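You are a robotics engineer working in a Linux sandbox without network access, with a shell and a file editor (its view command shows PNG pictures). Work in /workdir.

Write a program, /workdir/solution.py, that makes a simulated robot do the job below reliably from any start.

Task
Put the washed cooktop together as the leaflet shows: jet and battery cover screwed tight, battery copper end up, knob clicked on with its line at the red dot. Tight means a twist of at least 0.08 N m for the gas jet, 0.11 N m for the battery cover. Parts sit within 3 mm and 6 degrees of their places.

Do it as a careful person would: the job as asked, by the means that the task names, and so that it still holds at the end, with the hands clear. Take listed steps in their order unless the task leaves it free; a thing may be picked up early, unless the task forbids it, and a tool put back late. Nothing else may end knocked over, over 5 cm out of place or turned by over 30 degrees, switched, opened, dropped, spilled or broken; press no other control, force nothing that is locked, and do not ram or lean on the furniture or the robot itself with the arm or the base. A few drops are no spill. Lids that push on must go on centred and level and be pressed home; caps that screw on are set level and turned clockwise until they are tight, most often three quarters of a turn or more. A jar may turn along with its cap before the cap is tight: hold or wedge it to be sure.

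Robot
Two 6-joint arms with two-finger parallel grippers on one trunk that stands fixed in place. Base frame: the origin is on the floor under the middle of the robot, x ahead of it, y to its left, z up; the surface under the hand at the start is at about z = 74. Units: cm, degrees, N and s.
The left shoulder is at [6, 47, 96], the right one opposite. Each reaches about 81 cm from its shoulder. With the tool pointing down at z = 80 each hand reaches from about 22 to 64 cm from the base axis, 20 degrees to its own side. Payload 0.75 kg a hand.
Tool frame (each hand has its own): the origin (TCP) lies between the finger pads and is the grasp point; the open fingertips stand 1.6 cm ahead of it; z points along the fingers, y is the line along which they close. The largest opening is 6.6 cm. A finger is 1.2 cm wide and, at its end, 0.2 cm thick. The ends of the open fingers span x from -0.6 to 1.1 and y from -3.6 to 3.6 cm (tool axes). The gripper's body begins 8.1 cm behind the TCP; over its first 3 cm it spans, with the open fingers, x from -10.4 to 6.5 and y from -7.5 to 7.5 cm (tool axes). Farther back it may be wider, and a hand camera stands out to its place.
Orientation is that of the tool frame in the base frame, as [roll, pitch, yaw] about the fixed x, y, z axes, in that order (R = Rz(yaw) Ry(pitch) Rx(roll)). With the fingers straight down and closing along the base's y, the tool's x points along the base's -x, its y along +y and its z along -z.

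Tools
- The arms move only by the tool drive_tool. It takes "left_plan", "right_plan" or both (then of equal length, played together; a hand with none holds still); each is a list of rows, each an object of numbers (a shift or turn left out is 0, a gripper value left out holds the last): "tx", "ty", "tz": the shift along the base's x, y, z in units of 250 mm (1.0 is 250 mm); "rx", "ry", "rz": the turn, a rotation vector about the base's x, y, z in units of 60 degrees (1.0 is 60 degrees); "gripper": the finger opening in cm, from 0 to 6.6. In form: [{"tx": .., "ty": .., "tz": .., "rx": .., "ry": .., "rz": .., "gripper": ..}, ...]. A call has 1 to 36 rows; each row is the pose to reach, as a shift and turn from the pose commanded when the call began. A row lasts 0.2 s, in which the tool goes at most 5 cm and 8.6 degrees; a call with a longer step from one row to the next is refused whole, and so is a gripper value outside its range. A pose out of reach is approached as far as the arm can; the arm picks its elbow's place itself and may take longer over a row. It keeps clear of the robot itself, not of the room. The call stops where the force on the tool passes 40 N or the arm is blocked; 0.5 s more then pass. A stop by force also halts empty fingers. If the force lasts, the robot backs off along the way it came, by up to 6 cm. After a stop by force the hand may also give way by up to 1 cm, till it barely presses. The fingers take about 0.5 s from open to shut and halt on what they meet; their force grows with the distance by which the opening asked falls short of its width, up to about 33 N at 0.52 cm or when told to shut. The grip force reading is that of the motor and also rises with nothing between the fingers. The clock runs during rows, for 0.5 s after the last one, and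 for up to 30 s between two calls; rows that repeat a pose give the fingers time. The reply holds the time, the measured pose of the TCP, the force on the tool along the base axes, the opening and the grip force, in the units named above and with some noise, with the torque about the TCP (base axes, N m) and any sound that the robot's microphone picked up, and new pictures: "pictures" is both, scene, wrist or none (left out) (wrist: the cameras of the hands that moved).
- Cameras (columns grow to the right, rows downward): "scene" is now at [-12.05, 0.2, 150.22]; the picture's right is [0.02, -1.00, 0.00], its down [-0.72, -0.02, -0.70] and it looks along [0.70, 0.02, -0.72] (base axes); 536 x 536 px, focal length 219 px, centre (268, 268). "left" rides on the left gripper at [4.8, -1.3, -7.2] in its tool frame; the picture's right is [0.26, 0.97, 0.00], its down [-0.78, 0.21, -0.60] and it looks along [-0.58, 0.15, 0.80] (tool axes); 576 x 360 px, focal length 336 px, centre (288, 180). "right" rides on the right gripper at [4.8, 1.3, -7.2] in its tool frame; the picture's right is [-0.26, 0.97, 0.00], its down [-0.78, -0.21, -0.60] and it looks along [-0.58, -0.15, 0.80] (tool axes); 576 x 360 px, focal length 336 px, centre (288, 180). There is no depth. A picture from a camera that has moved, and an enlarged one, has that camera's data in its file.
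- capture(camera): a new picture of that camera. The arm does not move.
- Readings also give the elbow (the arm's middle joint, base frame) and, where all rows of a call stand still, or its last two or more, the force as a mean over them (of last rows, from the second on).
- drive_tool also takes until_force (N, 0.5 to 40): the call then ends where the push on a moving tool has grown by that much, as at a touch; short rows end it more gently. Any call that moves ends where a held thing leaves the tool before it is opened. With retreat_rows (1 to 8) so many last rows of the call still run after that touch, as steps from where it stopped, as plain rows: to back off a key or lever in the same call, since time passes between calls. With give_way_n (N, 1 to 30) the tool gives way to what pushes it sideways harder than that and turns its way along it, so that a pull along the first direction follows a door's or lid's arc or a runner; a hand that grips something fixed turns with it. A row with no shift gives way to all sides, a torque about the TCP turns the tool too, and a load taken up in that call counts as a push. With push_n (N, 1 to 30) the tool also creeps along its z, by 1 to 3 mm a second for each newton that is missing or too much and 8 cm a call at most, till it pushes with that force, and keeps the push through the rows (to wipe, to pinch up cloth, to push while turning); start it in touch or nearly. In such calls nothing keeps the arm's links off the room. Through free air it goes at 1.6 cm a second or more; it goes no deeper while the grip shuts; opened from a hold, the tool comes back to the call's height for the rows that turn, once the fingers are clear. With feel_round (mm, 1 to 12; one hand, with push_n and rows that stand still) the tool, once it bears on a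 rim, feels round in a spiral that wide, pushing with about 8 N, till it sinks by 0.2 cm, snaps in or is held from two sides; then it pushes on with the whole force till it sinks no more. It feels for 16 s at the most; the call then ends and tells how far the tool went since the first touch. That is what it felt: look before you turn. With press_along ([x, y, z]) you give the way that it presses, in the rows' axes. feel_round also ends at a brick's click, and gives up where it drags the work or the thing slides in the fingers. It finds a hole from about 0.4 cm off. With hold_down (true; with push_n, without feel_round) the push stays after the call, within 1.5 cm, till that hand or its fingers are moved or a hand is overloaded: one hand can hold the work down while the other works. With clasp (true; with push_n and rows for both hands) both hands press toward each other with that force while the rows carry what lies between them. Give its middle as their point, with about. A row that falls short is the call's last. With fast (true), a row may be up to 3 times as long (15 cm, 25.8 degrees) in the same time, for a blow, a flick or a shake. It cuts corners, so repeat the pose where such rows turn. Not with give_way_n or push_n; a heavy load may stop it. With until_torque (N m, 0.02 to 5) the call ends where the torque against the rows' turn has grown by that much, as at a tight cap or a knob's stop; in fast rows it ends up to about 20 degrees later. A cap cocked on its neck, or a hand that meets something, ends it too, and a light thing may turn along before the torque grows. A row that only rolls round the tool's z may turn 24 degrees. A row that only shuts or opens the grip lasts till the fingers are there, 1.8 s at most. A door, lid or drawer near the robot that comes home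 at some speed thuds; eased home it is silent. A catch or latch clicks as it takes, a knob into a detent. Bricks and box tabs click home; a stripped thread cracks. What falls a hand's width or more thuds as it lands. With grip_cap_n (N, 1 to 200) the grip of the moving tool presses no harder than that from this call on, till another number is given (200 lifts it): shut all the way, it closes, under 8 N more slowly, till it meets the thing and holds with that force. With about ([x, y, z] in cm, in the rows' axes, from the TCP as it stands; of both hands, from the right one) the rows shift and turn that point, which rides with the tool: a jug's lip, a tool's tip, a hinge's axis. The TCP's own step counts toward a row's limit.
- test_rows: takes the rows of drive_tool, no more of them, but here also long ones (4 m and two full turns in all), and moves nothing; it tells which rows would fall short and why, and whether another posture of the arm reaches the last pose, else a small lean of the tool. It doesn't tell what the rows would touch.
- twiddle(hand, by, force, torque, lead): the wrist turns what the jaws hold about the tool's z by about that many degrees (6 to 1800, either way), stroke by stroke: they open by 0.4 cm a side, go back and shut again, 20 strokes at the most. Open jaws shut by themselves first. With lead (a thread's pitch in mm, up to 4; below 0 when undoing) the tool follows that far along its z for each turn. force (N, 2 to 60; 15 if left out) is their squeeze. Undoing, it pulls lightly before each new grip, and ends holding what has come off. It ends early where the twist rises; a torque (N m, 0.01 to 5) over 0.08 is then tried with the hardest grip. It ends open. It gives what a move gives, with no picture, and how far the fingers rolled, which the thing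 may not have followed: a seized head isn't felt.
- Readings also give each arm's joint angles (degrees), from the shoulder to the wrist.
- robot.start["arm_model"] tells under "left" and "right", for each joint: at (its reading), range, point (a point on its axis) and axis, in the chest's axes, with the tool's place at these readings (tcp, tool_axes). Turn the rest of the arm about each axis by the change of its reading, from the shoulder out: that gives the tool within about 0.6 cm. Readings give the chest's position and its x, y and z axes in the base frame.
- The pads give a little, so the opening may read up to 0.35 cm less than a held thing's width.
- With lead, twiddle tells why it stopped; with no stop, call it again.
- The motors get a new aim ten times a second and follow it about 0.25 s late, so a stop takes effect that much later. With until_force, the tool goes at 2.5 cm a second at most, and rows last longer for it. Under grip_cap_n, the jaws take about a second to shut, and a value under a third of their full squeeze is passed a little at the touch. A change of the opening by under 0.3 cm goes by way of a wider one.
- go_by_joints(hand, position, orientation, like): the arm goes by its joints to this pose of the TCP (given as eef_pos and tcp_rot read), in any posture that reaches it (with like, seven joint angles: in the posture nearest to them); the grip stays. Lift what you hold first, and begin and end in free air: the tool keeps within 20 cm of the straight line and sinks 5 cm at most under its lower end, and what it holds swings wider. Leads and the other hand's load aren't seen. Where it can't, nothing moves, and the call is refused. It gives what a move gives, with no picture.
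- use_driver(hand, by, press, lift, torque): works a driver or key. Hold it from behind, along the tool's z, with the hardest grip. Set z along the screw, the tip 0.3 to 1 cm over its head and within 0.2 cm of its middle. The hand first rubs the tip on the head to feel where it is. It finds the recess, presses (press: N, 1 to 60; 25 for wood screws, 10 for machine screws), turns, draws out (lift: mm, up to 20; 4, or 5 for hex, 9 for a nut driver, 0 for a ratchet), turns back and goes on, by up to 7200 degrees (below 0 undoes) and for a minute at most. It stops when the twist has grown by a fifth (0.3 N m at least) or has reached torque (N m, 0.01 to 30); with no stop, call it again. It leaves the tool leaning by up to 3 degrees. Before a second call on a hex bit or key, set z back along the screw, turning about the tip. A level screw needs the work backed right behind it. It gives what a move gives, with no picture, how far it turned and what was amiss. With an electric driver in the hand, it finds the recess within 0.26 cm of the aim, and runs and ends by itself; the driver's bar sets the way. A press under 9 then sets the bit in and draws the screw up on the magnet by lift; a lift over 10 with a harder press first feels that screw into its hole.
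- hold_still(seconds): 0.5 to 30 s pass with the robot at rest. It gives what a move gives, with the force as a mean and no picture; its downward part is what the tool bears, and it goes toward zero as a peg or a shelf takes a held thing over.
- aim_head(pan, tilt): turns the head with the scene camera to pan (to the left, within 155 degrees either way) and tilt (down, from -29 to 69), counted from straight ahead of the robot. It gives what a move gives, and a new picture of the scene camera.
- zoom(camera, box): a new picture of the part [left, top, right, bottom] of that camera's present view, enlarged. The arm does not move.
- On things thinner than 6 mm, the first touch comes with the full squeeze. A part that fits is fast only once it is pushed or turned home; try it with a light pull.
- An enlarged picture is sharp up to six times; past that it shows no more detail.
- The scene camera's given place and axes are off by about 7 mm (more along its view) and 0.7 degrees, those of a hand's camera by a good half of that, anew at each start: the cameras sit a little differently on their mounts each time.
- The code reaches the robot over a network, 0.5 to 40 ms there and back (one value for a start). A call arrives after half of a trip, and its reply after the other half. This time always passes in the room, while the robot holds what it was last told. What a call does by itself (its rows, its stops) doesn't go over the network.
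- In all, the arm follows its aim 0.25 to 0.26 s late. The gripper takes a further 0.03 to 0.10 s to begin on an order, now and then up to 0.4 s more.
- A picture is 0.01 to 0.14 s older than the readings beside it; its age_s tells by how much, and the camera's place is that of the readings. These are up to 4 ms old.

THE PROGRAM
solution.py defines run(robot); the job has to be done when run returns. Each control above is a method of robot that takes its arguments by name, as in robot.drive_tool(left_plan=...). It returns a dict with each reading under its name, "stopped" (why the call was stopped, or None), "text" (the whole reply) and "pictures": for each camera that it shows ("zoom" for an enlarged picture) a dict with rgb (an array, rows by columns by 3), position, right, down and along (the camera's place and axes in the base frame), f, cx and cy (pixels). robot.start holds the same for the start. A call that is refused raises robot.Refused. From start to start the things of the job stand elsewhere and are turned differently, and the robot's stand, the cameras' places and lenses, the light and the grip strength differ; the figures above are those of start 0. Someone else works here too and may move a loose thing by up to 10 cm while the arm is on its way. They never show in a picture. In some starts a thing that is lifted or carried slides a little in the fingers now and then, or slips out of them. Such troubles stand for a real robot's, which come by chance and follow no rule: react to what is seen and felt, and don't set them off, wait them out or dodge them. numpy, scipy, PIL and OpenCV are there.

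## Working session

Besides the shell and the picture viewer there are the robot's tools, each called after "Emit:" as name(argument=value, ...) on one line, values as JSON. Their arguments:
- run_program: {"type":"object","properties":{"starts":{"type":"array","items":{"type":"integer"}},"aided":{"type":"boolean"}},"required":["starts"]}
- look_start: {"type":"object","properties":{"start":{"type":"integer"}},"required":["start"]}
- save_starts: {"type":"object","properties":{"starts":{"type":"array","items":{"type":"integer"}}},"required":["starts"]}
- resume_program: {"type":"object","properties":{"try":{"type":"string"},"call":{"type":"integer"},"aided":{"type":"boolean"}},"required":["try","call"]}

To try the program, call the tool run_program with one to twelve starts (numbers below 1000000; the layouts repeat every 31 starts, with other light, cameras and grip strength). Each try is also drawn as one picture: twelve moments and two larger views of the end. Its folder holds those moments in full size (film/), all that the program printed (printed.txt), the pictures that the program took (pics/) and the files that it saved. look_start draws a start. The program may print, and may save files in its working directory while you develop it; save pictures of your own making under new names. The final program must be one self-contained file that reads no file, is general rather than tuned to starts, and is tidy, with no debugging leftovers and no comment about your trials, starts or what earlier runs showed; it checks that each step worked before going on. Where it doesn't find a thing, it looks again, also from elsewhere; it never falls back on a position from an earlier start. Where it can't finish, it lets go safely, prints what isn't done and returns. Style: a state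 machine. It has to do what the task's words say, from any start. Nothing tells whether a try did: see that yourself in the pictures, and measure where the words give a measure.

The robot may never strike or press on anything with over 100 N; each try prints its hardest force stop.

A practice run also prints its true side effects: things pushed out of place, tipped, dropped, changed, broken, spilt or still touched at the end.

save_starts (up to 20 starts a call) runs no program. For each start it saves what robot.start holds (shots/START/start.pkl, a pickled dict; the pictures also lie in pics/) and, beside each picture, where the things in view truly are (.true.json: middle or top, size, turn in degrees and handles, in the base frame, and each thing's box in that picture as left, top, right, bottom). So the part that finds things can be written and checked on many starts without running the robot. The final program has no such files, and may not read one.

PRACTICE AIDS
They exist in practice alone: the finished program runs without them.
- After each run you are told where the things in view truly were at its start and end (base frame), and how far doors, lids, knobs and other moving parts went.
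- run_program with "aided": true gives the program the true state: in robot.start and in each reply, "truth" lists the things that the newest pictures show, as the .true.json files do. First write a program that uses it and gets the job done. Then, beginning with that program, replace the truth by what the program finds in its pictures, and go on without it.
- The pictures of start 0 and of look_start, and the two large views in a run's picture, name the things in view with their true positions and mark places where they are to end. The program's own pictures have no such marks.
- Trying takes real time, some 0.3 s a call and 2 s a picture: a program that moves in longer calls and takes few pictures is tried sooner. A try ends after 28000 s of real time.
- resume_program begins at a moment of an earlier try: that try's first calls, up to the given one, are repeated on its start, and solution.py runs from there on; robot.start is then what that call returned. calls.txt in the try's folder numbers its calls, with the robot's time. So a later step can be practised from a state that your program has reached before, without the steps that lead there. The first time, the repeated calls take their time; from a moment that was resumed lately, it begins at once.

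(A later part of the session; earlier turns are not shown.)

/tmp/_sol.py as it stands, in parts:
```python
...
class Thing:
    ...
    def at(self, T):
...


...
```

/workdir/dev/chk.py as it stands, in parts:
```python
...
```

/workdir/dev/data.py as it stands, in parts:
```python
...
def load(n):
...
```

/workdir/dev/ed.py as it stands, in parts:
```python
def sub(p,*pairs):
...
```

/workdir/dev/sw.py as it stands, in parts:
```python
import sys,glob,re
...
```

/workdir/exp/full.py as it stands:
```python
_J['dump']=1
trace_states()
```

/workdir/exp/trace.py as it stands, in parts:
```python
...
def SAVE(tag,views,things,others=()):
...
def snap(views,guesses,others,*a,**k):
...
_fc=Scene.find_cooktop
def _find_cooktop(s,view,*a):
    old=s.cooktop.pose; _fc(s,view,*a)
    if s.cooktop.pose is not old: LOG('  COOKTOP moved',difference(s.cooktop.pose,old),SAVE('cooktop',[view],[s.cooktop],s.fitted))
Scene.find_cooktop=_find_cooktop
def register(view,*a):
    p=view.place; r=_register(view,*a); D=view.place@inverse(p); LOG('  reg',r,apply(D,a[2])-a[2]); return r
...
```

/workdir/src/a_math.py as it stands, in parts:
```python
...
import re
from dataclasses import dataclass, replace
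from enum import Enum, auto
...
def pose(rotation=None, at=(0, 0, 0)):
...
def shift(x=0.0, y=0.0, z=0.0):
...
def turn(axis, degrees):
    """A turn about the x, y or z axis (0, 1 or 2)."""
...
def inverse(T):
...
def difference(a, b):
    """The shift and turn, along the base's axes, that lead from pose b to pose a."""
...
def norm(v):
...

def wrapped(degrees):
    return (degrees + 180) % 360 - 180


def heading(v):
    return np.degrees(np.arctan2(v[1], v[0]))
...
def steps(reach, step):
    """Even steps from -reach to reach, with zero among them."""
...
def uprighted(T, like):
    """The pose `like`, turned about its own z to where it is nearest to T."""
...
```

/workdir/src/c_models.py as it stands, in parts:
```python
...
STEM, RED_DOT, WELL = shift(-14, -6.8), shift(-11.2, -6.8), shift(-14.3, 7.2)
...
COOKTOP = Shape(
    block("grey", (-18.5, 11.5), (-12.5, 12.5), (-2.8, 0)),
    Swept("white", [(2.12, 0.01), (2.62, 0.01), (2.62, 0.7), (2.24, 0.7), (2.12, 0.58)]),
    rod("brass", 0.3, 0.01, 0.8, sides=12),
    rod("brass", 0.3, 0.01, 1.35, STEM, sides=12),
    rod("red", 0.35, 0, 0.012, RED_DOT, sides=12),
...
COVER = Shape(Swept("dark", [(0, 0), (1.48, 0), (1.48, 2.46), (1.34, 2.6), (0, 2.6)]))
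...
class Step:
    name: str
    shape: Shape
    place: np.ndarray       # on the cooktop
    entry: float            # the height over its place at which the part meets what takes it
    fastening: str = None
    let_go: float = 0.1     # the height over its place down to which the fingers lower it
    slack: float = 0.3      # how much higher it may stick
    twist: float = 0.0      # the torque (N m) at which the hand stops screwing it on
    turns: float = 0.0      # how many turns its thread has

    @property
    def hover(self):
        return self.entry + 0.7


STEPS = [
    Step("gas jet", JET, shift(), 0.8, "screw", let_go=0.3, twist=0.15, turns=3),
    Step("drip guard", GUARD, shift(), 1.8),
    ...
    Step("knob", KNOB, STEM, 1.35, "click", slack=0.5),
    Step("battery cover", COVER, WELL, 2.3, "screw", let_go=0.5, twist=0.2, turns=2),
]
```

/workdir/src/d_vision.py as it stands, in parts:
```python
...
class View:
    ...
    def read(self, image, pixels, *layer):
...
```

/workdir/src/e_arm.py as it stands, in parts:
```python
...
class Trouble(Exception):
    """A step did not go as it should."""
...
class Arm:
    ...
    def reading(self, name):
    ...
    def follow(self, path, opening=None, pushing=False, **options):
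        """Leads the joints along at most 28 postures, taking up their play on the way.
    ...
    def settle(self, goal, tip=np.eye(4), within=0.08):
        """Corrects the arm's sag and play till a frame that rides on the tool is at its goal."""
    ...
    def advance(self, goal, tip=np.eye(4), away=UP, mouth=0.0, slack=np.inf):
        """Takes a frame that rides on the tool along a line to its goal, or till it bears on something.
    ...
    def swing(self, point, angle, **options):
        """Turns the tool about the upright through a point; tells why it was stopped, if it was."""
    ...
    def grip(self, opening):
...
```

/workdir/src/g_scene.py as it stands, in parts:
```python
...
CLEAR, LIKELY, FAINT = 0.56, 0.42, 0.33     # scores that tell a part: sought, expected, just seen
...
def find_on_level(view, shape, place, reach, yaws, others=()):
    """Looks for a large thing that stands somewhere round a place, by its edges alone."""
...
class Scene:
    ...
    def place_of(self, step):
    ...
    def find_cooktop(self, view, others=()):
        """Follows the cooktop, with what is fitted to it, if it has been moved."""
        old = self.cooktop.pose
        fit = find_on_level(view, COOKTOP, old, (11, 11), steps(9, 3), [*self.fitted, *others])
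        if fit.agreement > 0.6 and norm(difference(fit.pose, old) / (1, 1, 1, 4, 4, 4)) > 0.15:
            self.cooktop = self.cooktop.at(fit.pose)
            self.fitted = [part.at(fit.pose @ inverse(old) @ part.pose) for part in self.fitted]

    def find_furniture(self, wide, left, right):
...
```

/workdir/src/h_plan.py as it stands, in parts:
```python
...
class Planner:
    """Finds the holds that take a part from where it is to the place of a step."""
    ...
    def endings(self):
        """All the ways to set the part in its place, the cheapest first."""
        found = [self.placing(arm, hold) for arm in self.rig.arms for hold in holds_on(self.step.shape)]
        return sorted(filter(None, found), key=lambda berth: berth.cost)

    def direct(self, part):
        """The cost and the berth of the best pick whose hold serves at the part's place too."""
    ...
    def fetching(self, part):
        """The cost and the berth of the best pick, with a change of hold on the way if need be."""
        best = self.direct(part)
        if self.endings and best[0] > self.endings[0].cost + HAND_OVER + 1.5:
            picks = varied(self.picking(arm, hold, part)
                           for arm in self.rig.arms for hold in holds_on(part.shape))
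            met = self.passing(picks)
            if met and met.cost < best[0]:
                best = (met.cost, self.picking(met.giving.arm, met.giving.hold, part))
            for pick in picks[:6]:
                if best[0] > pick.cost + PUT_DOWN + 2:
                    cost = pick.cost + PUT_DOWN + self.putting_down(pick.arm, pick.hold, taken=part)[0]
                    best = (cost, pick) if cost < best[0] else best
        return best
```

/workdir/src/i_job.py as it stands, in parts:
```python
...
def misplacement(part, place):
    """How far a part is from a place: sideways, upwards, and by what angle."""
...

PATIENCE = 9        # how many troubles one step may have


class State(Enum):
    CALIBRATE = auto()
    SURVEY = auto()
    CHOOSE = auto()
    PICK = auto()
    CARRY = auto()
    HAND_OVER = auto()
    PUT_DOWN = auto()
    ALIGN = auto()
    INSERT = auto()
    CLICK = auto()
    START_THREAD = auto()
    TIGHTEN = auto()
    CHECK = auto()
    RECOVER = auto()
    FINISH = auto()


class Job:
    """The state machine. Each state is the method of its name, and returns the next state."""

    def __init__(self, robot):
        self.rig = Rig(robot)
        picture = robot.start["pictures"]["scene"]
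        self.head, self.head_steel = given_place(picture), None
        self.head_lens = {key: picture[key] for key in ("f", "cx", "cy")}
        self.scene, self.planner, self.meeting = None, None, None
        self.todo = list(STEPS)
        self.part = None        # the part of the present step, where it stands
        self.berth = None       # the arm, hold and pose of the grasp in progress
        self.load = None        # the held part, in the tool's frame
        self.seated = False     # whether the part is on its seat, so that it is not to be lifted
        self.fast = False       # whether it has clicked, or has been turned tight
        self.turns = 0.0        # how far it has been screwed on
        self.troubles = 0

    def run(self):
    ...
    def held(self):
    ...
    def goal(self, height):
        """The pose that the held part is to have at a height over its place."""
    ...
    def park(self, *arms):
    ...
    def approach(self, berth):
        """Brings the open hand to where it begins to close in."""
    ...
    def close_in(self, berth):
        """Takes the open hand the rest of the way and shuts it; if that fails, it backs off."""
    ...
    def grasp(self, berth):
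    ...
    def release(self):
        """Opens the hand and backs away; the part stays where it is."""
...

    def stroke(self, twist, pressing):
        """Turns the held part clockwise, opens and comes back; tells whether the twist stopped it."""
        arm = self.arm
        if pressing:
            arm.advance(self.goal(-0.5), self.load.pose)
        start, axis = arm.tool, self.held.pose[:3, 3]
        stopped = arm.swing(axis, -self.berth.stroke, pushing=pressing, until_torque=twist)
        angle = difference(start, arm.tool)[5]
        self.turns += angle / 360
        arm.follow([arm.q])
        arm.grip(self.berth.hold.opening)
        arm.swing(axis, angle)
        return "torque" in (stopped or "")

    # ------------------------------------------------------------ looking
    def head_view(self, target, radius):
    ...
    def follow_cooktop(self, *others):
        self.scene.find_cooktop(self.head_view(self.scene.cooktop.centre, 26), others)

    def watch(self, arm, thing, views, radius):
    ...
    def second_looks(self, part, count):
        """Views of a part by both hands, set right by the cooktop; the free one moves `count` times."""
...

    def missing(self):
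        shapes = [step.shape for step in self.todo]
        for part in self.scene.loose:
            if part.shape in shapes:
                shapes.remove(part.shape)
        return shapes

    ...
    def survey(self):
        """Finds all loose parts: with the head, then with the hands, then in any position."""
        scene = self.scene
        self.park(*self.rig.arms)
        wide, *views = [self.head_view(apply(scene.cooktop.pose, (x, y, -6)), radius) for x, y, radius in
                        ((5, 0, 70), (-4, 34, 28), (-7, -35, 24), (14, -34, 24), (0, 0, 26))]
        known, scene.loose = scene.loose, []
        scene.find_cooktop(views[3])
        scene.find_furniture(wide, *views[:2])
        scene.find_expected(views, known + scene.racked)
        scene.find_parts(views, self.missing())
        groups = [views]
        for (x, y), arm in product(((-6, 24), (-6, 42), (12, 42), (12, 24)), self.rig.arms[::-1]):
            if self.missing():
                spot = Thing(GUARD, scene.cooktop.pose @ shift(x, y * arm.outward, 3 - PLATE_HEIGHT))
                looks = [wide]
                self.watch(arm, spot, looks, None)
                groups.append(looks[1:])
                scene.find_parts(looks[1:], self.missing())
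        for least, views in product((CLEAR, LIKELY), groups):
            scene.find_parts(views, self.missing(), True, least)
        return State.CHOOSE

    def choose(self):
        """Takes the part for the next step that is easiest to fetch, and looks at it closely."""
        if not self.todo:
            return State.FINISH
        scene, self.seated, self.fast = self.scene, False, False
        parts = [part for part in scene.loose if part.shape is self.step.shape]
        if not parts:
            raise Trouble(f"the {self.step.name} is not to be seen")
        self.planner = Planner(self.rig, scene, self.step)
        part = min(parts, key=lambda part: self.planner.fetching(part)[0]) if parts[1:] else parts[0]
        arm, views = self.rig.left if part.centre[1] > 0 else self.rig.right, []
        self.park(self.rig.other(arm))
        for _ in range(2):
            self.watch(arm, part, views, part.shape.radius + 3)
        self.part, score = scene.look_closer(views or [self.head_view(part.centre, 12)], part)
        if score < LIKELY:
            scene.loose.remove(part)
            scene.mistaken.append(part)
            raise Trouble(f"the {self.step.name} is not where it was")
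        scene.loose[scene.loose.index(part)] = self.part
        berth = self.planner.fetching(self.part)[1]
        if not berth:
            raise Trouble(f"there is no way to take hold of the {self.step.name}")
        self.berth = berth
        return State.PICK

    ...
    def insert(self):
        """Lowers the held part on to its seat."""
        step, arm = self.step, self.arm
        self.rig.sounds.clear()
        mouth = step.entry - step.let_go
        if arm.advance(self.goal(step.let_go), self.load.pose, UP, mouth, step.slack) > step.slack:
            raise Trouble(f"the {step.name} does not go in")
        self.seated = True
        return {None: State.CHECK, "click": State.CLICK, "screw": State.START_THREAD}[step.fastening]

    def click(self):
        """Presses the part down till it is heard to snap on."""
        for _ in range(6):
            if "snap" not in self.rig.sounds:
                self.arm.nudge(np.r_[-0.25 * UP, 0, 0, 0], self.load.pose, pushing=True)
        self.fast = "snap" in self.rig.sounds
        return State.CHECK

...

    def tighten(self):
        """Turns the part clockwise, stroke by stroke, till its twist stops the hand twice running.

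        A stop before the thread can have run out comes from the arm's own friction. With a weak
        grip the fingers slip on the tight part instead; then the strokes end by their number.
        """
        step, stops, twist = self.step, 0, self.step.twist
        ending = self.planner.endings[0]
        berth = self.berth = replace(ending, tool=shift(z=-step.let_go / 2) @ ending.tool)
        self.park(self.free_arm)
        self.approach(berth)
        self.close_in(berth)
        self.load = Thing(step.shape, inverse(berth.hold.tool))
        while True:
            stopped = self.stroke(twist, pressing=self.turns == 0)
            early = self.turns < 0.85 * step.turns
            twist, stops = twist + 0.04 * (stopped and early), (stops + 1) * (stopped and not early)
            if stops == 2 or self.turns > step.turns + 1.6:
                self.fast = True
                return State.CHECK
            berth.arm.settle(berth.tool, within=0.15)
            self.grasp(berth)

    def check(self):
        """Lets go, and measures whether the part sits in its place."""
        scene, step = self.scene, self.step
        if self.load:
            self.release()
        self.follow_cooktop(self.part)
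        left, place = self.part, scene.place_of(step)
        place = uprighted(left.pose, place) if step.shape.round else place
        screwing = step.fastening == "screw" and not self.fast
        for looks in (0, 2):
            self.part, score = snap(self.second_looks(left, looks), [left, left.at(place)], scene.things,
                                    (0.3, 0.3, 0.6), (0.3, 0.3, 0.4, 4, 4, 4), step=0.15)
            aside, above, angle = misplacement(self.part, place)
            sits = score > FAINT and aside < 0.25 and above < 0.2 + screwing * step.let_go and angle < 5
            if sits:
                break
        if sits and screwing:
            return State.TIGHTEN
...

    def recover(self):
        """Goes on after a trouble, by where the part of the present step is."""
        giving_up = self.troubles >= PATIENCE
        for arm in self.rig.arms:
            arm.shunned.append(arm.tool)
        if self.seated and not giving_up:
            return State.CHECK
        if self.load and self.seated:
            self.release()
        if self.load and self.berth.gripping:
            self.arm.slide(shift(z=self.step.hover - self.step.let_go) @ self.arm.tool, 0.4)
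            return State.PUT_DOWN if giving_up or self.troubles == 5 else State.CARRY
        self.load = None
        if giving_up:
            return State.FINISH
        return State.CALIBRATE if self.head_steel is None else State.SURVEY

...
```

```bash
cd /workdir; cat > /tmp/e1.py <<'EOF'
exec(open('/workdir/dev/ed.py').read())
sub('src/a_math.py',
("def wrapped(degrees):\n    return (degrees + 180) % 360 - 180\n\n\n",""),
("from dataclasses import dataclass, replace","from dataclasses import dataclass, replace"))
sub('src/c_models.py',
("    twist: float = 0.0      # the torque (N m) at which the hand stops screwing it on\n","    twist: float = 0.0      # the torque (N m) at which it counts as tight\n"),
('let_go=0.3, twist=0.15, turns=3)','let_go=0.3, twist=0.08, turns=3)'),
('Step("battery cover", COVER, WELL, 2.3, "screw", let_go=0.5, twist=0.2, turns=2)','Step("battery cover", COVER, WELL @ shift(z=0.1), 2.2, "screw", let_go=0.4, twist=0.11, turns=2)'))
sub('src/g_scene.py',
('''        """Follows the cooktop, with what is fitted to it, if it has been moved."""
        old = self.cooktop.pose
        fit = find_on_level(view, COOKTOP, old, (11, 11), steps(9, 3), [*self.fitted, *others])
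        if fit.agreement > 0.6 and norm(difference(fit.pose, old) / (1, 1, 1, 4, 4, 4)) > 0.15:
            self.cooktop = self.cooktop.at(fit.pose)
            self.fitted = [part.at(fit.pose @ inverse(old) @ part.pose) for part in self.fitted]
''','''        """Follows the cooktop, with what is fitted to it; tells whether it has been moved."""
        old = self.cooktop.pose
        fit = find_on_level(view, COOKTOP, old, (11, 11), steps(9, 3), [*self.fitted, *others])
        moved = fit.agreement > 0.6 and norm(difference(fit.pose, old) / (1, 1, 1, 4, 4, 4)) > 0.15
        if moved:
            self.cooktop = self.cooktop.at(fit.pose)
            self.fitted = [part.at(fit.pose @ inverse(old) @ part.pose) for part in self.fitted]
        return moved
'''))
sub('src/h_plan.py',
('''        return sorted(filter(None, found), key=lambda berth: berth.cost)

    def direct''','''        if not any(found):
            raise Trouble(f"the place of the {self.step.name} is out of reach")
        return sorted(filter(None, found), key=lambda berth: berth.cost)

    def direct'''),
("if self.endings and best[0] >","if best[0] >"))
sub('src/i_job.py',
('''PATIENCE = 9        # how many troubles one step may have

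''','''PATIENCE = 9        # how many troubles one step may have


class Screwing:
    """How far a part has been screwed on, and what the hand has felt in doing so."""

    def __init__(self, step):
        self.step, self.turns, self.stops = step, 0.0, 0
        self.limit = 1.85 * step.twist      # the torque at which a stroke stops
        self.running, self.bearing = [], []     # torques before and after the thread's end

    def note(self, angle, torque, stopped):
        """Takes in a stroke. A stop long before the thread's end comes from the arm's own friction."""
        self.turns += angle / 360
        early = self.turns < 0.85 * self.step.turns
        self.stops = self.stops + 1 if stopped and not early else 0
        if early and stopped:
            self.limit += 0.04
        elif early:
            self.running.append(torque)
        elif self.turns > self.step.turns and not stopped:
            self.bearing.append(torque)

    @property
    def tight(self):
        """Whether the twist has stopped the hand twice running, or makes the fingers slip."""
        if len(self.bearing) < 4 or not self.running:
            return self.stops >= 2
        rise = np.mean(self.bearing[-4:]) - np.median(self.running)
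        return self.stops >= 2 or rise > 1.25 * self.step.twist

    @property
    def over(self):
        return self.tight or self.turns > self.step.turns + 3

'''),
('''        self.fast = False       # whether it has clicked, or has been turned tight
        self.turns = 0.0        # how far it has been screwed on
''','''        self.clicked = False
        self.screwing = None
'''),
('''    def stroke(self, twist, pressing):
        """Turns the held part clockwise, opens and comes back; tells whether the twist stopped it."""
        arm = self.arm
        if pressing:
            arm.advance(self.goal(-0.5), self.load.pose)
        start, axis = arm.tool, self.held.pose[:3, 3]
        stopped = arm.swing(axis, -self.berth.stroke, pushing=pressing, until_torque=twist)
        angle = difference(start, arm.tool)[5]
        self.turns += angle / 360
        arm.follow([arm.q])
        arm.grip(self.berth.hold.opening)
        arm.swing(axis, angle)
        return "torque" in (stopped or "")
''','''    def stroke(self):
        """Turns the held part clockwise, opens and comes back. The first stroke also presses."""
        arm, first = self.arm, self.screwing.turns == 0
        if first:
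            arm.advance(self.goal(-0.5), self.load.pose)
        start, axis = arm.tool, self.held.pose[:3, 3]
        stopped = arm.swing(axis, -self.berth.stroke, pushing=first, until_torque=self.screwing.limit)
        angle = difference(start, arm.tool)[5]
        self.screwing.note(angle, arm.reading("ft_torque")[2], "torque" in (stopped or ""))
        arm.follow([arm.q])
        arm.grip(self.berth.hold.opening)
        arm.swing(axis, angle)

    def on_thread(self, berth):
        """A screwing berth at the part that is on its thread, wherever the cooktop now stands."""
        place = self.scene.place_of(self.step) @ shift(z=self.step.let_go / 2)
        return replace(berth, tool=place @ turn(2, berth.spin) @ berth.hold.tool)
'''),
('''        self.scene.find_cooktop(self.head_view(self.scene.cooktop.centre, 26), others)
''','''        if self.scene.find_cooktop(self.head_view(self.scene.cooktop.centre, 26), others):
            self.planner = Planner(self.rig, self.scene, self.step)
'''),
('''    def missing(self):''','''    def measure_seat(self, looks):
        """How far the part that was let go is from its place: sideways, upwards and by what angle."""
        left, place = self.part, self.scene.place_of(self.step)
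        place = uprighted(left.pose, place) if left.shape.round else place
        part, score = snap(self.second_looks(left, looks), [left, left.at(place)], self.scene.things,
                           (0.3, 0.3, 0.6), (0.3, 0.3, 0.4, 4, 4, 4), step=0.15)
        if score < FAINT:
            return np.inf, np.inf, np.inf
        self.part = part
        return misplacement(part, place)

    def missing(self):'''),
("        scene, self.seated, self.fast = self.scene, False, False\n","        scene = self.scene\n"),
('''        self.fast = "snap" in self.rig.sounds''','''        self.clicked = "snap" in self.rig.sounds'''),
('''        self.turns = 0.0
        self.stroke(self.step.twist, pressing=True)
''','''        self.stroke()
'''),
('''        self.seated = True
''','''        self.seated, self.clicked, self.screwing = True, False, Screwing(step)
'''))
s=open('/workdir/src/i_job.py').read()
a=s.index('    def tighten(self):'); b=s.index('    def recover(self):')
s=s[:a]+'''    def tighten(self):
        """Turns the part clockwise, stroke by stroke, till it is felt to be tight."""
        berth = self.berth = self.on_thread(self.planner.endings[0])
        self.park(self.free_arm)
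        self.approach(berth)
        self.close_in(berth)
        self.load = Thing(self.step.shape, inverse(berth.hold.tool))
        self.stroke()
        while not self.screwing.over:
            self.follow_cooktop(self.held)
            self.arm.settle(self.on_thread(berth).tool, within=0.15)
            self.grasp(berth)
            self.stroke()
        if not self.screwing.tight:
            print(f"The {self.step.name} could not be felt to be tight.")
        return State.CHECK

    def check(self):
        """Lets go, and measures whether the part sits in its place."""
        scene, step = self.scene, self.step
        if self.load:
            self.release()
        self.follow_cooktop(self.part)
        screw = step.fastening == "screw"
        started = screw and not self.screwing.over
        highest = step.let_go + 0.2 if started else 0.12 if screw else 0.2
        for looks in (0, 2):
            aside, above, angle = self.measure_seat(looks)
            sits = aside < 0.25 and above < highest and angle < 5
            if sits:
                break
        if sits and started:
            return State.TIGHTEN
        if sits and (self.clicked or step.fastening != "click"):
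            scene.fitted.append(self.part)
            self.todo.pop(0)
            self.seated, self.troubles = False, 0
            for arm in self.rig.arms:
                arm.shunned.clear()
            return State.CHOOSE
        if screw and aside < 0.45 and above < step.let_go + 0.2:
            self.screwing, self.troubles = Screwing(step), self.troubles + 3
            return State.TIGHTEN if self.troubles < PATIENCE else State.FINISH
        self.seated = False
        scene.loose.append(self.part)
        raise Trouble(f"the {step.name} does not sit right")

'''+s[b:]
open('/workdir/src/i_job.py','w').write(s)
sub('exp/trace.py',("    old=s.cooktop.pose; _fc(s,view,*a)\n","    old=s.cooktop.pose; r=_fc(s,view,*a)\n"),
("SAVE('cooktop',[view],[s.cooktop],s.fitted))\n","SAVE('cooktop',[view],[s.cooktop],s.fitted))\n    return r\n"))
EOF
python3 /tmp/e1.py && ./build.sh && python3 dev/lint.py; grep -n "self.fast\|self.turns" src/*.py exp/trace.py; ./build.sh exp/trace.py exp/full.py; du -sh runs; df -h /workdir | tail -1
```

```text
2154 solution.py
undefined set()
unused ['align', 'check', 'choose', 'click', 'finish', 'hand_over', 'insert', 'put_down', 'recover', 'start_thread', 'survey', 'tighten']
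self attrs missing set()
src/i_job.py:57:        self.step, self.turns, self.stops = step, 0.0, 0
src/i_job.py:63:        self.turns += angle / 360
src/i_job.py:64:        early = self.turns < 0.85 * self.step.turns
src/i_job.py:70:        elif self.turns > self.step.turns and not stopped:
src/i_job.py:83:        return self.tight or self.turns > self.step.turns + 3
2255 solution.py
3.2G	runs
/dev/vda        252G  4.7G   77G   6% /
```

```bash
cd /workdir; cat > /tmp/e2.py <<'EOF'
exec(open('/workdir/dev/ed.py').read())
s=open('/workdir/src/i_job.py').read()
a=s.index('class Screwing:'); b=s.index('class State(Enum):')
s=s[:a]+'''class Screwing:
    """How far a part has been screwed on, and what the hand has felt in doing so."""

    def __init__(self, step):
        self.step, self.turns = step, 0.0
        self.stops = 0                          # strokes in a row that the twist has stopped
        self.running, self.bearing = [], []     # torques read before and after the thread's end

    @property
    def early(self):
        """Whether so much thread is left that a stop is likely to come from the arm's friction."""
        return self.turns < 0.85 * self.step.turns

    @property
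    def limit(self):
        """The torque at which the next stroke is to stop."""
        return 1.85 * self.step.twist + 0.03 * self.stops * self.early

    def note(self, angle, torque, stopped):
        self.turns += angle / 360
        self.stops = self.stops + 1 if stopped else 0
        if not stopped and self.early:
            self.running.append(torque)
        if not stopped and self.turns > self.step.turns:
            self.bearing.append(torque)

    @property
    def tight(self):
        """Whether the twist stops the hand again and again, or is high while the fingers slip."""
        if self.stops >= (4 if self.early else 2):
            return True
        if len(self.bearing) < 4 or not self.running:
            return False
        return np.mean(self.bearing[-4:]) - np.median(self.running) > 1.25 * self.step.twist

    @property
    def over(self):
        return self.tight or self.turns > self.step.turns + 3


'''+s[b:]
open('/workdir/src/i_job.py','w').write(s)
sub('src/i_job.py',
('''        self.screwing.note(angle, arm.reading("ft_torque")[2], "torque" in (stopped or ""))
''','''        self.screwing.note(angle, arm.reading("ft_torque")[2], stopped and "torque" in stopped)
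'''),
('''        arm.swing(axis, angle)

''','''        arm.swing(axis, angle)
        if stopped and "torque" not in stopped:
            raise Trouble(f"the {arm.side} arm was stopped: {stopped}")

'''))
EOF
python3 /tmp/e2.py && ./build.sh && python3 dev/lint.py; ./build.sh exp/trace.py exp/full.py
```

```text
2163 solution.py
undefined set()
unused ['align', 'check', 'choose', 'click', 'finish', 'hand_over', 'insert', 'put_down', 'recover', 'start_thread', 'survey', 'tighten']
self attrs missing set()
2264 solution.py
```

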